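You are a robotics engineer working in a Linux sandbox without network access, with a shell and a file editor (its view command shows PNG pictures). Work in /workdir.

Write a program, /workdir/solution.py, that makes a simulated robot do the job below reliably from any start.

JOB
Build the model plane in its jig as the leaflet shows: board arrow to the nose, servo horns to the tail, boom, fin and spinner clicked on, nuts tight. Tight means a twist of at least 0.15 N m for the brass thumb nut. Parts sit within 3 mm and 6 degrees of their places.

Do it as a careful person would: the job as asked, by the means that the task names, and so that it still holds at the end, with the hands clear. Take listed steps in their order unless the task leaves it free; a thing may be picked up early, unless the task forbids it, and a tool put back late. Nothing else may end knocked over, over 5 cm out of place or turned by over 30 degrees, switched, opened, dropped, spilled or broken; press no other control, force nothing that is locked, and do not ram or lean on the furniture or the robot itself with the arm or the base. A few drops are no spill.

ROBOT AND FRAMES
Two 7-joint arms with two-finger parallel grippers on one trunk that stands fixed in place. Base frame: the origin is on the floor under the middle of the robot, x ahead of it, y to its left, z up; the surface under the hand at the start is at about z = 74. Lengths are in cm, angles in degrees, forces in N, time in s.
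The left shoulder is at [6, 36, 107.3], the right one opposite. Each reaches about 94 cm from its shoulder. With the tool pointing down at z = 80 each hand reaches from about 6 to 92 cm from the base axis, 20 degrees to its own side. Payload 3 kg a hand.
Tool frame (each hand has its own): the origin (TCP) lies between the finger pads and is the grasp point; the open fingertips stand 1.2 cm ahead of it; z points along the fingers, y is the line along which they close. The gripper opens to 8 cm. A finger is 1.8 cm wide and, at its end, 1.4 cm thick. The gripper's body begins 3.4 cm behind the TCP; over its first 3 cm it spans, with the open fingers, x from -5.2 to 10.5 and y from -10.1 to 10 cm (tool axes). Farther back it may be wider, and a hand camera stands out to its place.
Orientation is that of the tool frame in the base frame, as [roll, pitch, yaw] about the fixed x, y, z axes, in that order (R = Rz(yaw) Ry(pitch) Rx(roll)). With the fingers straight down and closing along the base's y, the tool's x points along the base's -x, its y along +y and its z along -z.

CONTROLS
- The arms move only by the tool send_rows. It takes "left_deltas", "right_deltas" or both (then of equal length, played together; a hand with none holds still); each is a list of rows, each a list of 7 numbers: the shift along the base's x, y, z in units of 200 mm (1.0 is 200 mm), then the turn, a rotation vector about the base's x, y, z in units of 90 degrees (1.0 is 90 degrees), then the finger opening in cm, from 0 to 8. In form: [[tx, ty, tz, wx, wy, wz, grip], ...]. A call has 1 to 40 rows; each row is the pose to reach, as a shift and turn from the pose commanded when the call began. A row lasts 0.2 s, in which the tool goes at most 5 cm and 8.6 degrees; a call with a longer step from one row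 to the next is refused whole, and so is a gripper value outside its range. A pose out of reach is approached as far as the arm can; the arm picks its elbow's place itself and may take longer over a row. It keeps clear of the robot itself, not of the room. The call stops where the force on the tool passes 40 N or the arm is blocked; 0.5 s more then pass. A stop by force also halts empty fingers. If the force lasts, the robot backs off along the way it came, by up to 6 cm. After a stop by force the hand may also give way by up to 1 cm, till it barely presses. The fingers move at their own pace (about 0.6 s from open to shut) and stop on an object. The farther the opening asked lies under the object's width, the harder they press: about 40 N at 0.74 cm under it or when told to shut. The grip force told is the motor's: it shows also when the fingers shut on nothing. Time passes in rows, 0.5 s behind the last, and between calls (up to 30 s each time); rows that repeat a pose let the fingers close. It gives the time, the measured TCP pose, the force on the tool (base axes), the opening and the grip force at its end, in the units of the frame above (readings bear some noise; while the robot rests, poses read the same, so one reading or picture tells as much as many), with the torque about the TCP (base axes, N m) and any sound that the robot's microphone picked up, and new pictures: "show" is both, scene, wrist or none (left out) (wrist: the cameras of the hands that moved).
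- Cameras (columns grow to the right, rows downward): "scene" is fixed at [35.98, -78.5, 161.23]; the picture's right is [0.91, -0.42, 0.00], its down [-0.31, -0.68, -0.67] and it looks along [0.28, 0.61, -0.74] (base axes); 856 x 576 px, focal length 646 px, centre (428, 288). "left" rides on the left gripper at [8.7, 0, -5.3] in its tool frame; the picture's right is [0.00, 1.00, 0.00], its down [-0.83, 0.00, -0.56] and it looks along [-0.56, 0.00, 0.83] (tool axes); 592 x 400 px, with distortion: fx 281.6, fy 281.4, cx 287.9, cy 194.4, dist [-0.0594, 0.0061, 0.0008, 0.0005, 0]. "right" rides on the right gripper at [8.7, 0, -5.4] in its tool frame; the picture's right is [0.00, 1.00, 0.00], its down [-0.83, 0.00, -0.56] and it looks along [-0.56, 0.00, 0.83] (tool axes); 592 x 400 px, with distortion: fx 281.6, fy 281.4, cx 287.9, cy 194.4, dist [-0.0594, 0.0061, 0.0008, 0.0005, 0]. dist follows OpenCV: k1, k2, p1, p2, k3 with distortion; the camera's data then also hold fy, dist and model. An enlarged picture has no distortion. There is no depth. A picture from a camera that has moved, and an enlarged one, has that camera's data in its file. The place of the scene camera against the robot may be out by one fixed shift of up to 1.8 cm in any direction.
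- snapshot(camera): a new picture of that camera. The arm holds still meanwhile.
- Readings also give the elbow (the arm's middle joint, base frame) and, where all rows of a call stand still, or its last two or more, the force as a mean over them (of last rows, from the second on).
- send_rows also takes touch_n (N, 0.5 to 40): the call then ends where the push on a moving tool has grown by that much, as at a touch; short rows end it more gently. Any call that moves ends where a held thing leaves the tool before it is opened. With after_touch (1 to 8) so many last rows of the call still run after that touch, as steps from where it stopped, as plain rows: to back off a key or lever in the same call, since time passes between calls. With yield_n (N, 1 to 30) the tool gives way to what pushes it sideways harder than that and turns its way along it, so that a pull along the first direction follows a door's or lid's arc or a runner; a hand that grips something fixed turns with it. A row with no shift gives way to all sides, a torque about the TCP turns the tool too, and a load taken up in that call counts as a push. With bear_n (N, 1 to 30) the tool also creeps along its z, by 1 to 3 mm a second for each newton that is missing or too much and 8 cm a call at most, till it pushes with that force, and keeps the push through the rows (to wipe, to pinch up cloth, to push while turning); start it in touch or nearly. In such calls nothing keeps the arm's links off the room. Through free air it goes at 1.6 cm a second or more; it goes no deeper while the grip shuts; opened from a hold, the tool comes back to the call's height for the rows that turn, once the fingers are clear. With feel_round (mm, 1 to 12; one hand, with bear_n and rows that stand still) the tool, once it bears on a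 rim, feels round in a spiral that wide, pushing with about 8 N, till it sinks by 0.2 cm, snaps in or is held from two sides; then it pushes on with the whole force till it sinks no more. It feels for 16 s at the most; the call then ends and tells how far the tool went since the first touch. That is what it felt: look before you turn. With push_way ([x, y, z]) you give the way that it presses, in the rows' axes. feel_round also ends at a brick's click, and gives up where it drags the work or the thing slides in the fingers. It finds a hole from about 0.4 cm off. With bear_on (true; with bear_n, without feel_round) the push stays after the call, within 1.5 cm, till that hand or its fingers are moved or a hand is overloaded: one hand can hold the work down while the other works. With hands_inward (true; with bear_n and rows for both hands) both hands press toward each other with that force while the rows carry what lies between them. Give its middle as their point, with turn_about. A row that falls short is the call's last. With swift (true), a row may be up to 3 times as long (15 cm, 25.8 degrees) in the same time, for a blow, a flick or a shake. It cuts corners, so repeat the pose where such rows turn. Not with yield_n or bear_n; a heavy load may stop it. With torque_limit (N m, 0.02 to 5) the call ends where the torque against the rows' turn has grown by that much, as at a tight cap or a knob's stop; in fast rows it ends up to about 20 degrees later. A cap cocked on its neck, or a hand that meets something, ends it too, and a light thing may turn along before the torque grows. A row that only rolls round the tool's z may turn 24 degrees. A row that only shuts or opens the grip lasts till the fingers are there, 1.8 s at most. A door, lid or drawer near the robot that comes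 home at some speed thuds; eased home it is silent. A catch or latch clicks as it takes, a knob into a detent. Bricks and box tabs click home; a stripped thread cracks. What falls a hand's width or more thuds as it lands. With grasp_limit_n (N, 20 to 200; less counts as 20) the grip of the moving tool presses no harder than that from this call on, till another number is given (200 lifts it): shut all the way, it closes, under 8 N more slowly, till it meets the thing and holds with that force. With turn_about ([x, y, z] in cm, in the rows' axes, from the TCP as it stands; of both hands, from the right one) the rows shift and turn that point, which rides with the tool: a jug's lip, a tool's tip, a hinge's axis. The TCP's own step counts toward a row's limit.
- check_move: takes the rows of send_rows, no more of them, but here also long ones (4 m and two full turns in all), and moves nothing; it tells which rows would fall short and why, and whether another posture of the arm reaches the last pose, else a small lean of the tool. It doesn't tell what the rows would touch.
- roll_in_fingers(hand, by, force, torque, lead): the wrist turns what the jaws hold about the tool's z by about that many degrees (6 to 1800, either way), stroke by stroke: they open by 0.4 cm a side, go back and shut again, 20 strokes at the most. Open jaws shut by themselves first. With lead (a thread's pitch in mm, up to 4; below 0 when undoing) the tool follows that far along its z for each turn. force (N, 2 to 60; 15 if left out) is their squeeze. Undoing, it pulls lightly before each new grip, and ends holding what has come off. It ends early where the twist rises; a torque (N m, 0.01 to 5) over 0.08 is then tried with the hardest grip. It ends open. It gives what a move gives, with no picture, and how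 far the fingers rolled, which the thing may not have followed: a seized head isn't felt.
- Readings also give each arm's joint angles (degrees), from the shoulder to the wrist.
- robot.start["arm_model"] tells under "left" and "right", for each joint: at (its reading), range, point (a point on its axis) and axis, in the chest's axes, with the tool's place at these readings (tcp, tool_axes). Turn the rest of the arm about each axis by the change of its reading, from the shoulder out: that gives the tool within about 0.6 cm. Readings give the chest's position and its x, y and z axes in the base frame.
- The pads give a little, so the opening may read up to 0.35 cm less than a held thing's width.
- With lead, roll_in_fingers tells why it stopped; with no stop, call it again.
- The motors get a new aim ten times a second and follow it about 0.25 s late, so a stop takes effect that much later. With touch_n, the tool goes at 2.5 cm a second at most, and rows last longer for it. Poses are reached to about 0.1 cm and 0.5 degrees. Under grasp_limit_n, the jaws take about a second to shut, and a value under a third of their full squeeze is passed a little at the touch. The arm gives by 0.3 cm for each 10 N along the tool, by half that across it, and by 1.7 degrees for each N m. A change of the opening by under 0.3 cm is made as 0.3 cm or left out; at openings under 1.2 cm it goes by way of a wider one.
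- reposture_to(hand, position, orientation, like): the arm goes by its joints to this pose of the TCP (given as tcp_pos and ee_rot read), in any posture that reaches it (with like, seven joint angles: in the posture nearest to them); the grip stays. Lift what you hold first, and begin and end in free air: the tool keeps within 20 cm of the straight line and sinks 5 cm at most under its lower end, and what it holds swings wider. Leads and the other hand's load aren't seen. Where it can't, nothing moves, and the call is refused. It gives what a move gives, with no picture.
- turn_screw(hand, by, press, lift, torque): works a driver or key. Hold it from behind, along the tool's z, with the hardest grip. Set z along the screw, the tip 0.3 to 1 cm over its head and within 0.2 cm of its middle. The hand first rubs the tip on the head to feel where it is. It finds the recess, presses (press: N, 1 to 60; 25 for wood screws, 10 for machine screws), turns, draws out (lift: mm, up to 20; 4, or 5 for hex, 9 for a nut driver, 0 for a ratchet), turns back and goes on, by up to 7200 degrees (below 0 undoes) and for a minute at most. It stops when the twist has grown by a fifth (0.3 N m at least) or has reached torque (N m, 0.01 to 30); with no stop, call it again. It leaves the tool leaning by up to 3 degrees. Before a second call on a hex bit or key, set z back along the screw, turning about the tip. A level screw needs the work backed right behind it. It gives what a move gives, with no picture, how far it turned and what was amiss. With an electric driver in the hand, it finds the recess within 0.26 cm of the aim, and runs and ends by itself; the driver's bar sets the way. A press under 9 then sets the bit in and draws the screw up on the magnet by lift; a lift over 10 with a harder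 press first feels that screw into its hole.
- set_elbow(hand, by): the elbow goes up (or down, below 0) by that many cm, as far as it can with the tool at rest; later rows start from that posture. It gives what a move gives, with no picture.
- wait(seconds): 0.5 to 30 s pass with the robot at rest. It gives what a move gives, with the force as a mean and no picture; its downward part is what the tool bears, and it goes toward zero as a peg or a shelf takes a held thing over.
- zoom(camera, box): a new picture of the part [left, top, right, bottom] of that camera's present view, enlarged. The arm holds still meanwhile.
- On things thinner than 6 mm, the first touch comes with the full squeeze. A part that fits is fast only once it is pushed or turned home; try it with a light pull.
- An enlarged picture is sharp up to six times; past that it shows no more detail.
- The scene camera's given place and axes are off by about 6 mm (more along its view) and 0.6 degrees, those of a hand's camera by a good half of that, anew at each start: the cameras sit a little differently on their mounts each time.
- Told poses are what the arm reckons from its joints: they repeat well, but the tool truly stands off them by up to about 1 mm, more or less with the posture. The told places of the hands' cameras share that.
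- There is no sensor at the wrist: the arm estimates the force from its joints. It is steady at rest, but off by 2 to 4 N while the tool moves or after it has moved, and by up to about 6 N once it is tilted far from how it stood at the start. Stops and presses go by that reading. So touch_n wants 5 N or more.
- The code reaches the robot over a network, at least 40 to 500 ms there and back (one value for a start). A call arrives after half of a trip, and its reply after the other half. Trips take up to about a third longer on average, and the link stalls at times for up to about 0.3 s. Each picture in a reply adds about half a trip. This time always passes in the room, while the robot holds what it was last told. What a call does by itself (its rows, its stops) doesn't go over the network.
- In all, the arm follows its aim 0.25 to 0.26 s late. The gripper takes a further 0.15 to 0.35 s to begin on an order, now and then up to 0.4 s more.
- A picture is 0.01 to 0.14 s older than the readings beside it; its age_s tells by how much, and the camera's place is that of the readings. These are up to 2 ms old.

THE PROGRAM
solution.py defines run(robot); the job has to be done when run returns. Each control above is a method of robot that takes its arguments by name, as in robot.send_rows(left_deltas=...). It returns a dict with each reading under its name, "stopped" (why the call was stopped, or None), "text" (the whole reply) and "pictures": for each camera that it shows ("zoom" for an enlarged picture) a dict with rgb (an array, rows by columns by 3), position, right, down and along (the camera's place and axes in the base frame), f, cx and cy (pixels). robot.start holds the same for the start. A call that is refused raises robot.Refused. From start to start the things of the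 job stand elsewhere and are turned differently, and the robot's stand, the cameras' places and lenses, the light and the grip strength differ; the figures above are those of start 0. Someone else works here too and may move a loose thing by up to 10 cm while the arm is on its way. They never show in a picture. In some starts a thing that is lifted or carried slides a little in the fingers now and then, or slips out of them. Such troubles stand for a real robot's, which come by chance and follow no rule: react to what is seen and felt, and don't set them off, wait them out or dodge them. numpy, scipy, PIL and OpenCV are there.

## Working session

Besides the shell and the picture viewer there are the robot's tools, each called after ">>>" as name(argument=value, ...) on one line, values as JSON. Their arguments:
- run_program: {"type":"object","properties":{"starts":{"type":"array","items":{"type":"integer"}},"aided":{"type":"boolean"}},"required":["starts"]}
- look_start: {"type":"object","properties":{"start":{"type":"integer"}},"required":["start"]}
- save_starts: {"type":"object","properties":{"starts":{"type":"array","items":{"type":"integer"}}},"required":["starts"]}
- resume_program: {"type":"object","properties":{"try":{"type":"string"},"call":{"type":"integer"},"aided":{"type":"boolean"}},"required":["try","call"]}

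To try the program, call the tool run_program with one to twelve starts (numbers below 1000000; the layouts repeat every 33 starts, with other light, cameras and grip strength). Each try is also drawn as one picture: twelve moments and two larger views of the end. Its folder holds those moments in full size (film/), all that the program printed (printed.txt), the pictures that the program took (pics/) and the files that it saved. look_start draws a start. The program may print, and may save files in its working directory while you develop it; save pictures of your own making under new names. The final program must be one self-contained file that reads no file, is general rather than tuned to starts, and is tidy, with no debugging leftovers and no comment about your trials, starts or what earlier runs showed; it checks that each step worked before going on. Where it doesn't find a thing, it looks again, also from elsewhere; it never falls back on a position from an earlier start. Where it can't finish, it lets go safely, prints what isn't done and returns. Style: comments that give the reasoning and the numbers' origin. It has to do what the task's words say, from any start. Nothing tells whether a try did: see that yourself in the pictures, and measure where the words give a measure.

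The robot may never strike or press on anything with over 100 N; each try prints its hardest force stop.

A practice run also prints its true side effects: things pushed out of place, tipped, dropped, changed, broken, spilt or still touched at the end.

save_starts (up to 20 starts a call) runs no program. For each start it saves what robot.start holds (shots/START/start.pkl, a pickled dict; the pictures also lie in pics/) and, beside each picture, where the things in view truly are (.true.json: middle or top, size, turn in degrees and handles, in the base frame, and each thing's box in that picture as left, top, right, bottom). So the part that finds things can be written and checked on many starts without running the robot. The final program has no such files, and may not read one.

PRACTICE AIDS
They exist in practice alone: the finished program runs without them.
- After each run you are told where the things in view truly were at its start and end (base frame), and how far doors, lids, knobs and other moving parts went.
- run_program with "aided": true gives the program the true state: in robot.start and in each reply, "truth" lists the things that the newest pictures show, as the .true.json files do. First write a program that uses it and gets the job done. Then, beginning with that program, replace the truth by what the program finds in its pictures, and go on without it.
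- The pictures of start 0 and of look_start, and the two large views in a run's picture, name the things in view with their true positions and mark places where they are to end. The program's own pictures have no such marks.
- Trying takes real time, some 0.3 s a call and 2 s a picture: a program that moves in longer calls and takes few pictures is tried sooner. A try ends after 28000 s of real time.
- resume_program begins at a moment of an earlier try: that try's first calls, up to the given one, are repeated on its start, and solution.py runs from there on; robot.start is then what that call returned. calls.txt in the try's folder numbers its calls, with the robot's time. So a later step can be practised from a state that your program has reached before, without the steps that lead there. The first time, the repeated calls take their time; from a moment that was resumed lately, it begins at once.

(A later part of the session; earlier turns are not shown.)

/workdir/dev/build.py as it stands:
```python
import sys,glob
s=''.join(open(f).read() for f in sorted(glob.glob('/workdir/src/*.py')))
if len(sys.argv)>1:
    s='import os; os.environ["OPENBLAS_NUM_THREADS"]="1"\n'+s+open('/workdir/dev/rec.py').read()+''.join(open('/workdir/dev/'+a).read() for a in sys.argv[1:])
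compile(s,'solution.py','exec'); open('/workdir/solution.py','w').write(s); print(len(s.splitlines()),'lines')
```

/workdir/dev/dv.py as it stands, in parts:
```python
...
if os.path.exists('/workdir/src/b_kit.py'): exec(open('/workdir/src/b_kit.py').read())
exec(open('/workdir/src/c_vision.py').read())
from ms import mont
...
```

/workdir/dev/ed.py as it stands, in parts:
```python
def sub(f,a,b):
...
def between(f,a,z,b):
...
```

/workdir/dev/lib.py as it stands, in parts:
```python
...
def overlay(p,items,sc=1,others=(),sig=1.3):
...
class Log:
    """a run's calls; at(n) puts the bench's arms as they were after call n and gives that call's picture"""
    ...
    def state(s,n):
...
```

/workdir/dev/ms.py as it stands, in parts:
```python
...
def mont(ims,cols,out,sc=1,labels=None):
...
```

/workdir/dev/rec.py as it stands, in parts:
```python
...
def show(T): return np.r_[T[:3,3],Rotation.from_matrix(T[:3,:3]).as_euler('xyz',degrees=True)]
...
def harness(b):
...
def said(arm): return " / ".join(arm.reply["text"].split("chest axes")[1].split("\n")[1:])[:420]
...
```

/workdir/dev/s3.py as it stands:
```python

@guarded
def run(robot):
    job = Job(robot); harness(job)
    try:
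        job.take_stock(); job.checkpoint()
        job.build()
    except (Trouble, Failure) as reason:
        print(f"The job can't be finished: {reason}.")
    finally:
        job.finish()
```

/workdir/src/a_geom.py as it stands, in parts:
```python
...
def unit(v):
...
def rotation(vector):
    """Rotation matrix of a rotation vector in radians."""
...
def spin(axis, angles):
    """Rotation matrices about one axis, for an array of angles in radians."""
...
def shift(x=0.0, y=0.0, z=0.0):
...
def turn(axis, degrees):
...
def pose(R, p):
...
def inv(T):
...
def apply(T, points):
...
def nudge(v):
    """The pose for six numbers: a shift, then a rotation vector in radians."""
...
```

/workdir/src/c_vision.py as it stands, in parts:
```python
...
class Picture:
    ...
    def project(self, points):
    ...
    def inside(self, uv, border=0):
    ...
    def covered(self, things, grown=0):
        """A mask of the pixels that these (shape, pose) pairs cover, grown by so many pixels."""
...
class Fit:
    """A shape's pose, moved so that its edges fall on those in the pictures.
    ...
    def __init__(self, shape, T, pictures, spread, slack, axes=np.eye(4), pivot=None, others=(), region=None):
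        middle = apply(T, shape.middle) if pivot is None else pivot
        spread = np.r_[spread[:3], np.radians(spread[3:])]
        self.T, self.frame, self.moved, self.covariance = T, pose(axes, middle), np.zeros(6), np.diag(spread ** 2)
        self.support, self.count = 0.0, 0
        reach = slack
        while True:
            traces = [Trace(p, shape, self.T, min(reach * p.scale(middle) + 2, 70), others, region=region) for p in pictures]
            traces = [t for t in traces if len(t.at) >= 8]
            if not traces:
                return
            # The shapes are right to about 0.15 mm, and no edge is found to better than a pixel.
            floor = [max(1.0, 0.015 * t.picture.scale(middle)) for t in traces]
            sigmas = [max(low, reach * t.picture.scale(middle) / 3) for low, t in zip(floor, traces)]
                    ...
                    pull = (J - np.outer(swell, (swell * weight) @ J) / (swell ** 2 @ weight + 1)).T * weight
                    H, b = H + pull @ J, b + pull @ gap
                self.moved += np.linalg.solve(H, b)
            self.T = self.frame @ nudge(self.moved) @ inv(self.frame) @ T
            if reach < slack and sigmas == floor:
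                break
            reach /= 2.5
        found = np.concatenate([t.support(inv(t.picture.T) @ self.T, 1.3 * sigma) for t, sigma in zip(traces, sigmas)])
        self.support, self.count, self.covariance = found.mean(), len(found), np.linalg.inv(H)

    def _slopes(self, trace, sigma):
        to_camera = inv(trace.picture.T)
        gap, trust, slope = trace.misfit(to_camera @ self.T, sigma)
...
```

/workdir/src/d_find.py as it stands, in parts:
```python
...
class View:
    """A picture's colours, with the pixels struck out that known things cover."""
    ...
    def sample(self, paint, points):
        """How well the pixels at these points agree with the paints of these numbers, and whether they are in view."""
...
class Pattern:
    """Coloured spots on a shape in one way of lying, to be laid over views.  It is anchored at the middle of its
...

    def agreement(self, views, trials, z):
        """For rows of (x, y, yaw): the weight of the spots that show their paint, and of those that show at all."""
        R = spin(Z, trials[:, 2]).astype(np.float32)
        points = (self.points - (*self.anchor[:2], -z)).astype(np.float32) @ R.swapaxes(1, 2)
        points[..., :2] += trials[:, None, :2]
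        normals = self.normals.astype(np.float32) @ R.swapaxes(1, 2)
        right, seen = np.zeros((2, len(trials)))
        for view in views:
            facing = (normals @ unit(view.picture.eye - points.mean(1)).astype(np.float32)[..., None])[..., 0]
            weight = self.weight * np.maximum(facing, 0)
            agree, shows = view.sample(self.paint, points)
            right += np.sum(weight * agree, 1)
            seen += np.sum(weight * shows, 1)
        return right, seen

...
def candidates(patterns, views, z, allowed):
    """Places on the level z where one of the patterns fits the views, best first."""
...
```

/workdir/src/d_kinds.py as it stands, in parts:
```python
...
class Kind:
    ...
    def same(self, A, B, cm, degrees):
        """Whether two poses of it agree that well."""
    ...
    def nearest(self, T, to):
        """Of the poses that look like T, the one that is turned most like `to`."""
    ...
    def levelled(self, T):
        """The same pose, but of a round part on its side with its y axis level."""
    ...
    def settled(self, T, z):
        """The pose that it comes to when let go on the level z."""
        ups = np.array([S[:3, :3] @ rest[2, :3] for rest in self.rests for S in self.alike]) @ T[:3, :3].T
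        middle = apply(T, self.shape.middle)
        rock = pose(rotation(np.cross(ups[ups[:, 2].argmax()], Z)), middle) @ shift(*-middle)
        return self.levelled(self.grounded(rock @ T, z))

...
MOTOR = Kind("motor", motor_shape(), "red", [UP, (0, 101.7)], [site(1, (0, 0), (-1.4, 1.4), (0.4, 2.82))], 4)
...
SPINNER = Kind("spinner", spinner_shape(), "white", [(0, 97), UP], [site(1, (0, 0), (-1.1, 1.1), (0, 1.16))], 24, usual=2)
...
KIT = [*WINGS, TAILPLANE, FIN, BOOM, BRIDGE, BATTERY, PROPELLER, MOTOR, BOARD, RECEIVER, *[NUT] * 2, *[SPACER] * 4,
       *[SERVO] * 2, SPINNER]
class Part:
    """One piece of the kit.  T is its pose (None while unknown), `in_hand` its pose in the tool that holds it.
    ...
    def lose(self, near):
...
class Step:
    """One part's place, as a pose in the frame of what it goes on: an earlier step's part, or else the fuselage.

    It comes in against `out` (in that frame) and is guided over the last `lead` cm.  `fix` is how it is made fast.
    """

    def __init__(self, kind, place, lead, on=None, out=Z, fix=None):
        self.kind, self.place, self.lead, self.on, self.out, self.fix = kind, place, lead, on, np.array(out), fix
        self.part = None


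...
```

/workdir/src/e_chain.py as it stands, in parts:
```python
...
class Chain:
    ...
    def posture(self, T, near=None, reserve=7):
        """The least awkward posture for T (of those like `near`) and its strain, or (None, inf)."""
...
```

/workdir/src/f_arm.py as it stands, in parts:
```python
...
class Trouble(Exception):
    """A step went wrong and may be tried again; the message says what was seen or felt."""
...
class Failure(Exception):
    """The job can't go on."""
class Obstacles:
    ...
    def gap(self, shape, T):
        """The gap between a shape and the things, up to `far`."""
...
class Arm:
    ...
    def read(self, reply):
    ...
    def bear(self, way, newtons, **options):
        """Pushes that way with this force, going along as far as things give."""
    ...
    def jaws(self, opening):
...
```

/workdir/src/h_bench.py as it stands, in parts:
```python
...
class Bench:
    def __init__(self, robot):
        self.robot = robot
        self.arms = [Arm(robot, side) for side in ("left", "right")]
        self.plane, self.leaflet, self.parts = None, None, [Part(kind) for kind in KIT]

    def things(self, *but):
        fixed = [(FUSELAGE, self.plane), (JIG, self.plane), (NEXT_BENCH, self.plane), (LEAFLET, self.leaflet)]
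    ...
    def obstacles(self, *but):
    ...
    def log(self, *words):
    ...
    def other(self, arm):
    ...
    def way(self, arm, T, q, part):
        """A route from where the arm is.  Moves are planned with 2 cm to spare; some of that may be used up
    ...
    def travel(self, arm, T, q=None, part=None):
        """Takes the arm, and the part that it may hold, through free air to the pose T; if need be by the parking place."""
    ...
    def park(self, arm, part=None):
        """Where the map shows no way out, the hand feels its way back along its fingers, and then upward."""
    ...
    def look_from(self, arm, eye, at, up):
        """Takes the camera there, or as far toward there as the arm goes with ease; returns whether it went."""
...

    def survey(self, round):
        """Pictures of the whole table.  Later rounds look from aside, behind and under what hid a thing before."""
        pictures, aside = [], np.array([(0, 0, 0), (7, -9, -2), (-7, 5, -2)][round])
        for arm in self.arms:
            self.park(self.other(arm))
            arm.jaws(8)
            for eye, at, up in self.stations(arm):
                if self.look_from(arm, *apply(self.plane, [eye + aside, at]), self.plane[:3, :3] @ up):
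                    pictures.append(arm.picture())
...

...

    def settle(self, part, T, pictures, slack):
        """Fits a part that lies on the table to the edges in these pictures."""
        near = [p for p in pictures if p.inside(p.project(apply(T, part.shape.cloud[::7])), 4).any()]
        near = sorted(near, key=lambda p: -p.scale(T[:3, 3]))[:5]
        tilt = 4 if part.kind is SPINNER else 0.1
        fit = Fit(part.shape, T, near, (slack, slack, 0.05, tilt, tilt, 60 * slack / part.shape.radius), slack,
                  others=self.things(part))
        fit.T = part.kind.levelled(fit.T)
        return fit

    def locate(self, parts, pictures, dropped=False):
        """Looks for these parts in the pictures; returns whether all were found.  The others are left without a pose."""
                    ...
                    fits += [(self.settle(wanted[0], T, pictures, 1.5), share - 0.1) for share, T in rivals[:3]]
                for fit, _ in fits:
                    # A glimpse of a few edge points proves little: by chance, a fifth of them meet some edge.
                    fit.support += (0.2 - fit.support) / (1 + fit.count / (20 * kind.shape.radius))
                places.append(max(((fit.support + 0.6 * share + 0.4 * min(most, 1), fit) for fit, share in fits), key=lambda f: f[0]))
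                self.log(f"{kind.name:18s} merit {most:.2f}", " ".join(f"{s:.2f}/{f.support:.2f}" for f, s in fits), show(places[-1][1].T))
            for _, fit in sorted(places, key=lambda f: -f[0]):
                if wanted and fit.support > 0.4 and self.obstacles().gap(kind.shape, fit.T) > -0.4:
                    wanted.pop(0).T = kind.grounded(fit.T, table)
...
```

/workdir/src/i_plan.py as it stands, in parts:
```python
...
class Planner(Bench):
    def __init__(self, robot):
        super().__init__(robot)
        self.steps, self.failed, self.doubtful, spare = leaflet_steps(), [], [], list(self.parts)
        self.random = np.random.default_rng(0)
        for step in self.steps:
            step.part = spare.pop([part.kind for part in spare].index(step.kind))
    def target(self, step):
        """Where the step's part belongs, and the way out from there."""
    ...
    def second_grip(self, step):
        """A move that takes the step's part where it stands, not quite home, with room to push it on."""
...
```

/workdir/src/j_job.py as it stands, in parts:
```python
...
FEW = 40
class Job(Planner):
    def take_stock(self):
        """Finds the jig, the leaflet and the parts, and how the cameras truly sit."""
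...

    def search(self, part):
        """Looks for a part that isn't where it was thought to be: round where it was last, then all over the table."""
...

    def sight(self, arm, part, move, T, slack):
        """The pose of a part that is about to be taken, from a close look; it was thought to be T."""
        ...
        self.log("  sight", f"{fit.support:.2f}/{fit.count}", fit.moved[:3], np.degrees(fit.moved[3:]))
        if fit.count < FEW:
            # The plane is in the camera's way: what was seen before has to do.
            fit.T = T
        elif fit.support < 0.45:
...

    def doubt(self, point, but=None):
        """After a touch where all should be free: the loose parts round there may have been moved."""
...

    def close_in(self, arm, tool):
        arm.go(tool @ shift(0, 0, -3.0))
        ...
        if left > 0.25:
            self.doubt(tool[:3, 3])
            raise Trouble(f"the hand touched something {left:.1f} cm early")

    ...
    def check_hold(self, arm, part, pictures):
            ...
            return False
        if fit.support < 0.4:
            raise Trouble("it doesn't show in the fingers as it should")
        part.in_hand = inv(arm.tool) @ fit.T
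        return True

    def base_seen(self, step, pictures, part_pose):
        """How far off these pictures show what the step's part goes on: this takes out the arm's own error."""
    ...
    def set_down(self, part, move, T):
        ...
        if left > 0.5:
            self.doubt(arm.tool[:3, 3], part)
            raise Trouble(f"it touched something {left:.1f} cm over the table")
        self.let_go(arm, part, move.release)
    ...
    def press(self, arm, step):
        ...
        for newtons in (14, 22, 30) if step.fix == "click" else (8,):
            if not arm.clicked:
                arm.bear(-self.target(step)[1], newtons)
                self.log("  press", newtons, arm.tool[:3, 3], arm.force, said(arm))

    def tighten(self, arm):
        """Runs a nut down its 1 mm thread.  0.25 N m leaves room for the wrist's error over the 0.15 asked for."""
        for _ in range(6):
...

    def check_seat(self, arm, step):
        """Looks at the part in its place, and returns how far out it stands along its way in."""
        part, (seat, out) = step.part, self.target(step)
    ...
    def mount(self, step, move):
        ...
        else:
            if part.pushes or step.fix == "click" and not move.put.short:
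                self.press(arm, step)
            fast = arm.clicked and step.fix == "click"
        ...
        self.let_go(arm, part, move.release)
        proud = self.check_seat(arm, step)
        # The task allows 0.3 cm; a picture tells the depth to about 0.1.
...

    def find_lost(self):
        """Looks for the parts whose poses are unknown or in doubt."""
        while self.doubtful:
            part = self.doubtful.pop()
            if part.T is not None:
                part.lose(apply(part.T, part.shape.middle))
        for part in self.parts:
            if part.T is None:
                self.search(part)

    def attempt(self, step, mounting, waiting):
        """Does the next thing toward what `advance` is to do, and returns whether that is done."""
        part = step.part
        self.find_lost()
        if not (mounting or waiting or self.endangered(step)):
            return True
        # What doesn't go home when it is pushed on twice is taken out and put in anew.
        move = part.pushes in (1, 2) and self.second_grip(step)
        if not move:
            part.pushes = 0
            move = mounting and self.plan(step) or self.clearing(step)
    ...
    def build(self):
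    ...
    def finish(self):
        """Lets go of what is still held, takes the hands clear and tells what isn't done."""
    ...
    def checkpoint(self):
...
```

View /workdir/view/a.png

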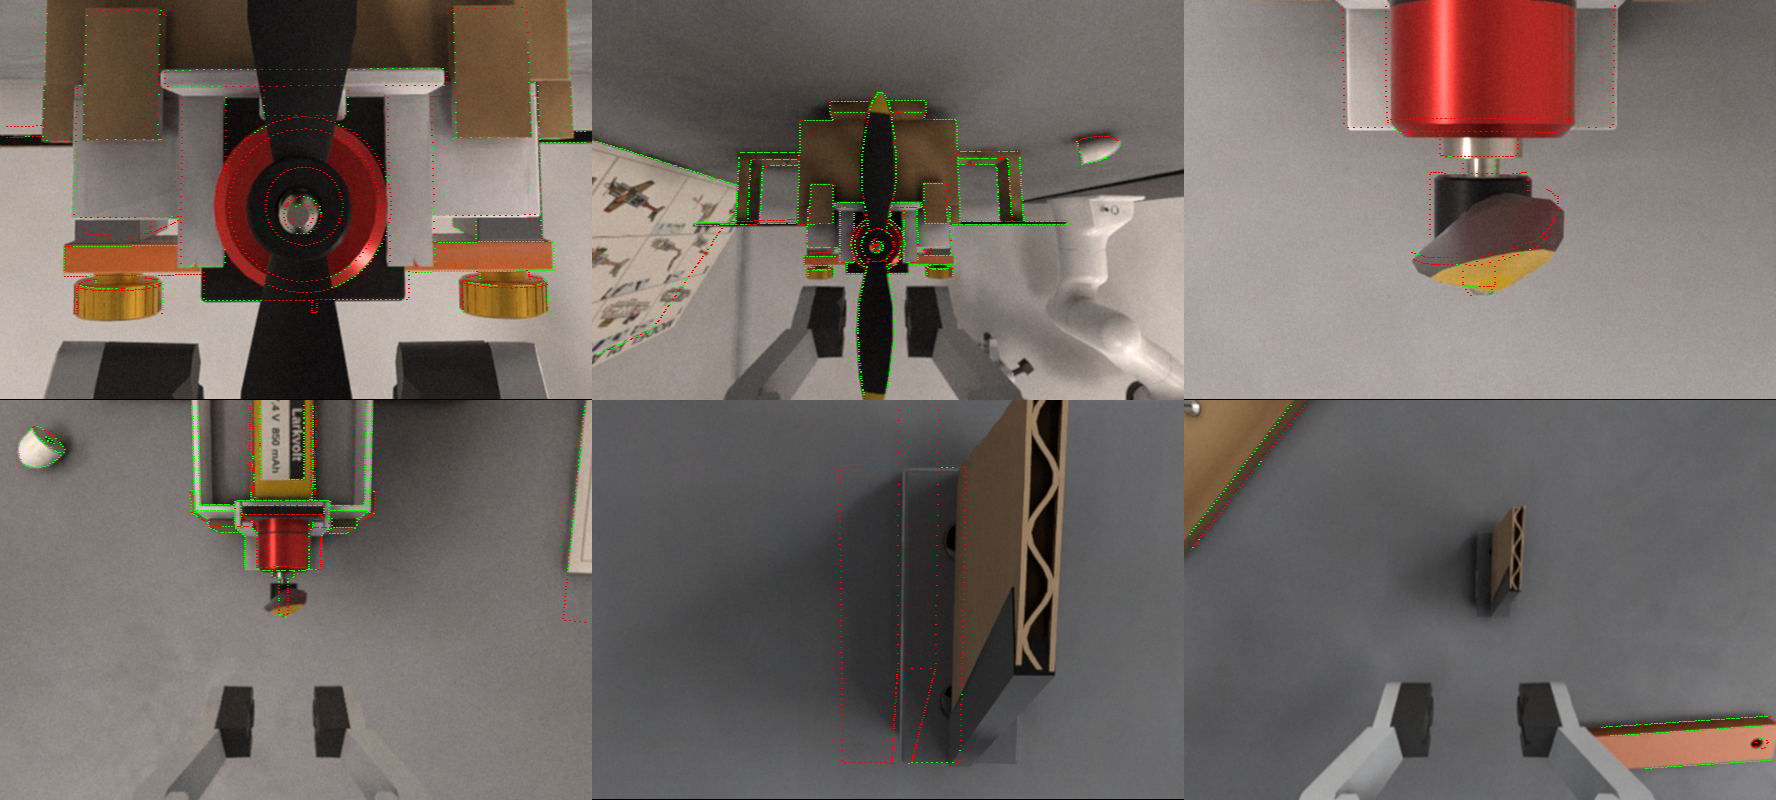

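```bash
cd /workdir && cat dev/ed.py && python - <<'E'
exec(open('/workdir/dev/ed.py').read())
sub('d_kinds','''        middle = apply(T, self.shape.middle)
        rock = pose(rotation(np.cross(ups[ups[:, 2].argmax()], Z)), middle) @ shift(*-middle)
''','''        edge = min(apply(T, self.shape.points), key=lambda point: point[2])
        rock = pose(rotation(np.cross(ups[ups[:, 2].argmax()], Z)), edge) @ shift(*-edge)
''')
sub('d_kinds','''        """The pose that it comes to when let go on the level z."""''','''        """The pose that it rocks to, about its lowest edge, when let go on the level z."""''')

# colour patterns: trials may also be slanted and raised
between('d_find','    def agreement(self, views, trials, z):','    def search(','''    def tally(self, views, R, anchors):
        """For rows of turns, and of places for the anchor: the weight of the spots that show their paint,
        and of those that show at all."""
        R = R.astype(np.float32).swapaxes(1, 2)
        points = (self.points - self.anchor).astype(np.float32) @ R + anchors[:, None].astype(np.float32)
        normals = self.normals.astype(np.float32) @ R
        right, seen = np.zeros((2, len(R)))
        for view in views:
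            facing = (normals @ unit(view.picture.eye - points.mean(1)).astype(np.float32)[..., None])[..., 0]
            weight = self.weight * np.maximum(facing, 0)
            agree, shows = view.sample(self.paint, points)
            right += np.sum(weight * agree, 1)
            seen += np.sum(weight * shows, 1)
        return right, seen

    def agreement(self, views, trials, z):
        """The tally for rows of (x, y, yaw) on the level z."""
        return self.tally(views, spin(Z, trials[:, 2]), np.c_[trials[:, :2], np.full(len(trials), z + self.anchor[2])])

    def slanted(self, views, T, random):
        """The merit and pose of the best that comes of shifting and tipping the pose T, at random and ever less."""
        M = T @ inv(self.rest) @ shift(*self.anchor)
        views = [v for v in views if v.picture.inside(v.picture.project(M[:3, 3]), -40)]
        for size in (0.4, 0.3, 0.3, 0.2, 0.15, 0.1, 0.07, 0.05):
            draws = size * random.normal(size=(150, 6)) * np.linspace(0, 1, 150)[:, None] ** 0.5
            R = Rotation.from_rotvec(draws[:, 3:]).as_matrix() @ M[:3, :3]
            anchors = M[:3, 3] + draws[:, :3] * (1, 1, 2) * min(self.shape.radius, 3)
            right, seen = self.tally(views, R, anchors)
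            i = np.argmax(right - 0.5 * seen)
            M = pose(R[i], anchors[i])
        return right[i] - 0.5 * seen[i], M @ shift(*-self.anchor) @ self.rest

''')

sub('h_bench','''    def settle(self, part, T, pictures, slack):
        """Fits a part that lies on the table to the edges in these pictures."""''','''    def settle(self, part, T, pictures, slack, aloft=False):
        """Fits a part to the edges in these pictures.  Only if it is `aloft` may its height and slant change."""''')
sub('h_bench','''        tilt = 4 if part.kind is SPINNER else 0.1
        fit = Fit(part.shape, T, near, (slack, slack, 0.05, tilt, tilt, 60 * slack / part.shape.radius), slack,
                  others=self.things(part))
        fit.T = part.kind.levelled(fit.T)
        return fit
''','''        yaw = 60 * slack / part.shape.radius
        rise, tilt = (slack, yaw) if aloft else (0.05, 4 if part.kind is SPINNER else 0.1)
        fit = Fit(part.shape, T, near, (slack, slack, rise, tilt, tilt, yaw), slack, others=self.things(part))
        fit.T = part.kind.levelled(fit.T)
        # A glimpse of a few edge points proves little: by chance, a fifth of them meet some edge.
        fit.proof = fit.support + (0.2 - fit.support) / (1 + fit.count / (20 * part.shape.radius))
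        return fit
''')
sub('h_bench','''                for fit, _ in fits:
                    # A glimpse of a few edge points proves little: by chance, a fifth of them meet some edge.
                    fit.support += (0.2 - fit.support) / (1 + fit.count / (20 * kind.shape.radius))
                places.append(max(((fit.support + 0.6''','''                places.append(max(((fit.proof + 0.6''')
sub('h_bench','''f"{s:.2f}/{f.support:.2f}" for f, s in fits''','''f"{s:.2f}/{f.proof:.2f}" for f, s in fits''')
sub('h_bench','''if wanted and fit.support > 0.4 and''','''if wanted and fit.proof > 0.4 and''')
s=open('/workdir/src/h_bench.py').read()
s+='''
    def aloft(self, part, pictures):
        """Poses in which a part's colours show on or against other things, at any height and slant."""
        kind, near = part.kind, self.obstacles(part).tree
        views = [View(picture, self.things(part)) for picture in pictures]
        for view in views:
            twins = [(p.shape, p.T) for p in self.parts if p.T is not None and p is not part and p.kind.keys[0] == kind.keys[0]]
            view.hidden = view.picture.covered(twins + view.picture.hand, 2)
        patterns = [Pattern(kind.shape, rest, key, side=side) for rest in kind.rests for key in kind.keys for side in kind.halves]
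        # Among these levels are the jig's foot and the tray's floor.
        found = [(merit, T, pattern) for pattern in patterns if pattern.shows for z in np.arange(0.75, 14, 1.22)
                 for merit, _, T in candidates([pattern], views, self.plane[2, 3] + z, lambda at: near.query(at)[0] < kind.shape.radius + 1)]
        best = []
        for _, T, pattern in sorted(found, key=lambda f: -f[0]):
            if len(best) < 24 and not any(kind.same(T, other, 2, 25) for other, _ in best):
                best.append((T, pattern))
        return [T for start, pattern in best for T in (start, pattern.slanted(views, start, self.random)[1])]
'''
open('/workdir/src/h_bench.py','w').write(s)
sub('h_bench','''        self.plane, self.leaflet, self.parts = None, None, [Part(kind) for kind in KIT]
''','''        self.plane, self.leaflet, self.parts = None, None, [Part(kind) for kind in KIT]
        self.random = np.random.default_rng(0)
''')
sub('i_plan','''        self.random = np.random.default_rng(0)
''','')
sub('h_bench','''    def survey(self, round):''','''    def look_round(self, point, radius=None):
        """Yields pictures of a place from three sides: whole ones, or else enlarged to that radius."""
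        arm = min(self.arms, key=lambda arm: np.linalg.norm(arm.chain.shoulder - point))
        self.park(self.other(arm))
        arm.jaws(8)
        for angle in (0, 80, -80):
            side = apply(turn(Z, angle), unit((arm.chain.shoulder - point) * (1, 1, 0)))
            if self.look_from(arm, point + 28 * Z + 11 * side, point, side):
                yield arm.picture(point, radius) if radius else arm.picture()

    def survey(self, round):''')

between('j_job','    def search(self, part):','    def sight(','''    def lies_free(self, part, pictures):
        """Whether the part shows clearly on the table in these pictures, and leans on nothing."""
        return self.locate([part], pictures, dropped=True) and self.settle(part, part.T, pictures, 0.3).support > 0.5 \\
            and self.obstacles(part).gap(part.shape, part.T) > 0.3

    def proud(self, step, T):
        """How far out a part in the pose T stands on its pegs or in its pocket; None if it doesn't stand there."""
        seat, out = self.target(step)
        proud = (T - seat)[:3, 3] @ out
        return proud if -0.4 < proud < step.lead - 0.3 and step.kind.same(T, shift(*proud * out) @ seat, 0.3, 8) else None

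    def lies_otherwise(self, step, pictures):
        """Whether the step's part is found where a fall may have left it: in its place, on the jig or the plane,
        or where it showed only weakly on the table.  The likeliest places get a close look from three sides."""
        part, (seat, out), table = step.part, self.target(step), self.plane[2, 3]
        guesses = [] if part.T is None else [part.T]
        guesses += [shift(*cm * out) @ seat for cm in np.arange(0, step.lead + 0.5, 0.5)] + self.aloft(part, pictures)
        fits = sorted((self.settle(part, T, pictures, 0.7, True) for T in guesses), key=lambda fit: -fit.proof)
        part.T = None
        for _ in range(3):
            fits = [fit for fit in fits if fit.proof > 0.33]
            if not fits:
                break
            middle = apply(fits[0].T, part.shape.middle)
            here = [fit for fit in fits if part.kind.same(fit.T, fits[0].T, 1 + part.shape.radius / 2, 181)]
            fits, close = [fit for fit in fits if fit not in here], list(self.look_round(middle, part.shape.radius + 1))
            best = max((self.settle(part, fit.T, close, 0.6, True) for fit in here[:12]), key=lambda fit: fit.proof)
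            best = self.settle(part, best.T, close, 0.3, True)
            proud, flat = self.proud(step, best.T), part.kind.settled(best.T, table)
            self.log("  aloft", part.kind.name, f"{here[0].proof:.2f} {best.proof:.2f}/{best.count}", show(inv(self.plane) @ best.T), proud, self.obstacles(part).gap(part.shape, best.T))
            if best.proof > 0.45:
                if proud is not None:
                    part.T, part.pushes = shift(*proud * out) @ part.kind.nearest(seat, best.T), 1
                else:
                    part.T = flat if part.kind.same(best.T, flat, 0.3, 6) else best.T
                return True
        return False

    def search(self, step):
        """Looks for a part that isn't where it was thought to be: round where it was last, then all over the table."""
        part, pictures = step.part, []
        for picture in () if part.last_seen is None else self.look_round(np.r_[part.last_seen[:2], self.plane[2, 3]]):
            pictures.append(picture)
            if len(pictures) > 1 and self.lies_free(part, pictures):
                return
        for round in range(4):
            if pictures and self.lies_otherwise(step, pictures):
                return
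            pictures = self.survey(round) if round < 3 else []
            if pictures and self.lies_free(part, pictures):
                return
        raise Failure(f"the {part.kind.name} wasn't found")

''')
sub('j_job','''        if fit.count < FEW:
            # The plane is in the camera's way: what was seen before has to do.
''','''        if fit.count < FEW or part.pushes and fit.support < 0.45:
            # The plane is in the camera's way, or a part in its place shows edge on: what was seen before has to do.
''')
between('j_job','    def doubt(self','    def close_in(','')
sub('j_job','''            self.doubt(tool[:3, 3])
''','''            self.touches.append(tool[:3, 3])
''')
sub('j_job','''            self.doubt(arm.tool[:3, 3], part)
''','''            self.touches.append(tool[:3, 3])
''')
sub('i_plan','self.failed, self.doubtful, spare','self.failed, self.touches, spare')
between('j_job','    def find_lost(self):','    def attempt(','''    def find_lost(self):
        """Looks for the parts whose poses are unknown.  After a touch where all should be free, the loose parts
        round there are checked first, as one of them may have been moved."""
        while self.touches:
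            pictures = list(self.look_round(np.r_[self.touches.pop()[:2], self.plane[2, 3]]))
            for part in [part for part in self.parts if part.T is not None and not (part.mounted or part.pushes)]:
                fit = self.settle(part, part.T, pictures, 0.4)
                self.log("  review", part.kind.name, f"{fit.support:.2f}/{fit.count}", fit.moved[:3])
                if fit.count >= FEW and (fit.support < 0.45 or not part.kind.same(fit.T, part.T, 0.3, 25)):
                    part.lose(apply(part.T, part.shape.middle))
        for step in self.steps:
            if step.part.T is None:
                self.search(step)

''')
sub('j_job','''            if not arm.clicked:
                arm.bear(-self.target(step)[1], newtons)
                self.log("  press", newtons, arm.tool[:3, 3], arm.force, said(arm))
''','''            arm.bear(-self.target(step)[1], newtons)
            self.log("  press", newtons, arm.tool[:3, 3], arm.force, said(arm))
            if arm.clicked:
                break
''')
sub('j_job','''    def check_seat(self, arm, step):
        """Looks at the part in its place, and returns how far out it stands along its way in."""''','''    def check_seat(self, arm, step, fast):
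        """Looks at the part in its place, and returns how far out it stands along its way in.
        One that was heard or felt to be `fast` is there even if it shows badly."""''')
sub('j_job','''        if fit.support < 0.4:
            part.lose(seat[:3, 3])
            raise Trouble("it doesn't show in its place")
        part.T = inv(drift) @ fit.T
        return fit.moved[2]
''','''        if fit.support < 0.4 and not fast:
            part.lose(seat[:3, 3])
            raise Trouble("it doesn't show in its place")
        # Pegs and pockets leave less slant than a picture from above can tell.
        moved = fit.moved * (1, 1, 1, 0, 0, 1) * (fit.support >= 0.4)
        part.T = inv(drift) @ fit.frame @ nudge(moved) @ inv(fit.frame) @ home
        return moved[2]
''')
sub('j_job','''            if part.pushes or step.fix == "click" and not move.put.short:
''','''            if part.pushes or (step.fix == "click" or step.level) and not move.put.short:
''')
sub('j_job','proud = self.check_seat(arm, step)','proud = self.check_seat(arm, step, fast)')
sub('j_job','''        move = part.pushes in (1, 2) and self.second_grip(step)
        if not move:
''','''        move = 0 < part.pushes < (5 if step.level else 3) and self.second_grip(step)
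        if not move:
            if part.pushes and step.level:
                raise Failure(f"the {part.kind.name} doesn't go home on its shaft")
''')
sub('j_job','''        # What doesn't go home when it is pushed on twice is taken out and put in anew.''','''        # What doesn't go home when it is pushed on twice is lifted out and put in anew.''')
sub('d_kinds','''    It comes in against `out` (in that frame) and is guided over the last `lead` cm.  `fix` is how it is made fast.
''','''    It comes in against `out` (in that frame) and is guided over the last `lead` cm.  `fix` is how it is made fast.
    What goes on `level` doesn't drop the last of the way by itself.
''')
sub('d_kinds','''        self.part = None
''','''        self.part, self.level = None, on is not None and on.kind is MOTOR
''')
E
grep -n "out=" src/*.py | head; grep -n "def same" -A6 src/d_kinds.py | head -8; sed -n 1,60p src/a_geom.py
```

```text
def sub(f,a,b):
    f='/workdir/src/'+f.replace('.py','')+'.py' if '/' not in f else f
    s=open(f).read(); assert s.count(a)==1,(f,s.count(a),a); open(f,'w').write(s.replace(a,b))
def between(f,a,z,b):
    "replace from the start of a up to (not including) z"
    f='/workdir/src/'+f.replace('.py','')+'.py' if '/' not in f else f
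    s=open(f).read(); assert s.count(a)==1,(f,s.count(a),a); i=s.index(a); j=s.index(z,i+len(a)) if z else len(s); open(f,'w').write(s[:i]+b+s[j:])
src/d_kinds.py:146:    def __init__(self, kind, place, lead, on=None, out=Z, fix=None):
src/i_plan.py:29:    def __init__(self, bench, poses, obstacles, margins, out=3 * Z, step=None, short=0.0):
29:    def same(self, A, B, cm, degrees):
30-        """Whether two poses of it agree that well."""
31-        slant = np.degrees(np.arccos(np.clip(A[:3, 2] @ B[:3, 2], -1, 1)))
32-        return np.linalg.norm(apply(A, self.shape.middle) - apply(B, self.shape.middle)) < cm \
33-            and (slant if self.round else min(angle_between(A @ S, B) for S in self.alike)) < degrees
34-
35-    def nearest(self, T, to):
import heapq
import itertools
import time
from functools import cached_property

import cv2
import numpy as np
from scipy.spatial import ConvexHull, cKDTree
from scipy.spatial.transform import Rotation

# ----------------------------------------------------------------------------------------------
# Poses and shapes.  Lengths are in cm, angles in degrees, poses are 4 x 4 matrices.
# ----------------------------------------------------------------------------------------------

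X, Y, Z = np.eye(3)


def unit(v):
    v = np.asarray(v, float)
    return v / (np.linalg.norm(v, axis=-1, keepdims=True) + 1e-12)


def rotation(vector):
    """Rotation matrix of a rotation vector in radians."""
    return cv2.Rodrigues(np.asarray(vector, float))[0]


def spin(axis, angles):
    """Rotation matrices about one axis, for an array of angles in radians."""
    K = np.cross(np.eye(3), axis)
    return np.eye(3) + np.sin(angles)[..., None, None] * K + (1 - np.cos(angles))[..., None, None] * (K @ K)


def rotvec(R):
    return Rotation.from_matrix(R[:3, :3]).as_rotvec()


def shift(x=0.0, y=0.0, z=0.0):
    T = np.eye(4)
    T[:3, 3] = x, y, z
    return T


def turn(axis, degrees):
    T = np.eye(4)
    T[:3, :3] = rotation(np.asarray(axis, float) * np.radians(degrees))
    return T


def pose(R, p):
    T = np.eye(4)
    T[:3, :3], T[:3, 3] = R[:3, :3], p
    return T


def inv(T):
    return pose(T[:3, :3].T, -T[:3, :3].T @ T[:3, 3])


def apply(T, points):
```

```bash
cd /workdir && python - <<'E'
exec(open('/workdir/dev/ed.py').read())
sub('h_bench','''        # A glimpse of a few edge points proves little: by chance, a fifth of them meet some edge.
        fit.proof = fit.support + (0.2 - fit.support) / (1 + fit.count / (20 * part.shape.radius))
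''','')
sub('c_vision','''        self.support, self.count = 0.0, 0
''','''        self.support, self.count, self.proof = 0.0, 0, 0.0
''')
sub('c_vision','''        self.support, self.count, self.covariance = found.mean(), len(found), np.linalg.inv(H)
''','''        self.support, self.count, self.covariance = found.mean(), len(found), np.linalg.inv(H)
        # A glimpse of a few edge points proves little: by chance, a fifth of them meet some edge.
        self.proof = self.support + (0.2 - self.support) / (1 + self.count / (20 * shape.radius))
''')
sub('j_job','''        part.T = None
        for _ in range(3):
            fits = [fit for fit in fits if fit.proof > 0.33]
            if not fits:
                break
''','''        part.T = None
        twins = [other.T for other in self.parts if other.kind is part.kind and other.T is not None]
        fits = [fit for fit in fits if fit.proof > 0.33 and not any(part.kind.same(fit.T, T, 0.6, 181) for T in twins)]
        for _ in range(3):
            if not fits:
                break
''')
open('/workdir/dev/s6.py','w').write('''
@guarded
def run(robot):
    job = Job(robot); harness(job)
    rng = np.random.default_rng(int(abs(robot.start["left_tcp_pos"][0]) * 1000)); dropped = set(); real = job.insert
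    def insert(step, move):
        if step not in dropped and rng.random() < 0.45:
            dropped.add(step); arm, part = move.arm, step.part
            job.travel(arm, *move.above, part=part)
            if rng.random() < 0.65:
                for _ in range(10):
                    T = shift(*rng.uniform((-7, -7, 0.5), (7, 7, 5))) @ arm.aim
                    q = arm.chain.posture(T)[0]
                    if q is not None and job.way(arm, T, q, part): job.travel(arm, T, q, part); break
            job.log("  DROP", step.kind.name, apply(inv(job.plane), arm.tool[:3, 3]))
            arm.jaws(arm.gap + 1.2); robot.wait(seconds=1.5)
            raise Trouble("dropped on purpose")
        dropped.add(step); real(step, move)
    job.insert = insert; adv = job.advance
    def advance(step, mounting, waiting=()):
        try: adv(step, mounting, waiting)
        except Failure as reason:
            if waiting: raise
            print("FAILED", reason); job.log("  FAILED", reason)
            if step.part.T is None: step.part.T = job.target(step)[0]
            step.part.mounted = True; job.checkpoint()
    job.advance = advance
    try:
        job.take_stock(); job.checkpoint()
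        job.build()
    except (Trouble, Failure) as reason:
        print(f"The job can't be finished: {reason}.")
    finally:
        job.finish()
''')
E
cat > dev/k13.py <<'E'
"the search for a fallen part, on a run's pictures: run, kind name, call numbers"
exec(open('/workdir/dev/lib.py').read())
L=Log(sys.argv[1]); ns=list(map(int,sys.argv[3:])); b=L.state(ns[0]); b.log=print
P=[p for p in map(L.at,ns) if p is not None]
step=next(s for s in b.steps if s.kind.name.startswith(sys.argv[2]) and s.part.T is None); part=step.part
t=time.time(); print(b.lies_free(part,P),time.time()-t); seat,out=b.target(step)
g=[shift(*cm*out)@seat for cm in np.arange(0,step.lead+.5,.5)]; n=len(g); g+=b.aloft(part,P); print(len(g),time.time()-t)
F=[b.settle(part,T,P,.7,True) for T in g]; print(time.time()-t); o=np.argsort([-f.proof for f in F])
for i in o[:8]: print(i-n,'%.2f/%d'%(F[i].proof,F[i].count),show(inv(b.plane)@F[i].T))
mont([overlay(p,[(part.shape,F[o[0]].T)],others=b.things(part)) for p in P[:6]],3,'a',1)
E
python dev/c1.py 035_start82 557 575 | grep snap; python dev/k13.py 035_start82 tailplane 559 561 563 564
```

```text
559 snapshot left
561 snapshot left
563 snapshot left
565 snapshot left
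567 snapshot left
569 snapshot left
571 snapshot left
573 snapshot left
575 snapshot left
False 0.25410938262939453
54 4.796319961547852
6.180728197097778
-3 0.81/1443 [-28.9   -0.06   8.8    0.11   0.57   0.05]
3 0.81/1443 [-28.9   -0.06   8.8    0.1    0.6    0.04]
-6 0.81/1443 [-28.9   -0.06   8.8    0.11   0.57   0.04]
-4 0.81/1443 [-28.9   -0.06   8.8    0.11   0.57   0.04]
-5 0.81/1443 [-28.9   -0.06   8.8    0.11   0.57   0.04]
5 0.81/1443 [-28.9   -0.06   8.8    0.11   0.6    0.04]
2 0.81/1443 [-28.9   -0.06   8.8    0.11   0.59   0.04]
7 0.79/1303 [ -28.9    -0.05    9.1  -179.92    0.66    0.06]
```

```bash
cd /workdir && python dev/build.py s6.py
```

```text
2690 lines
```

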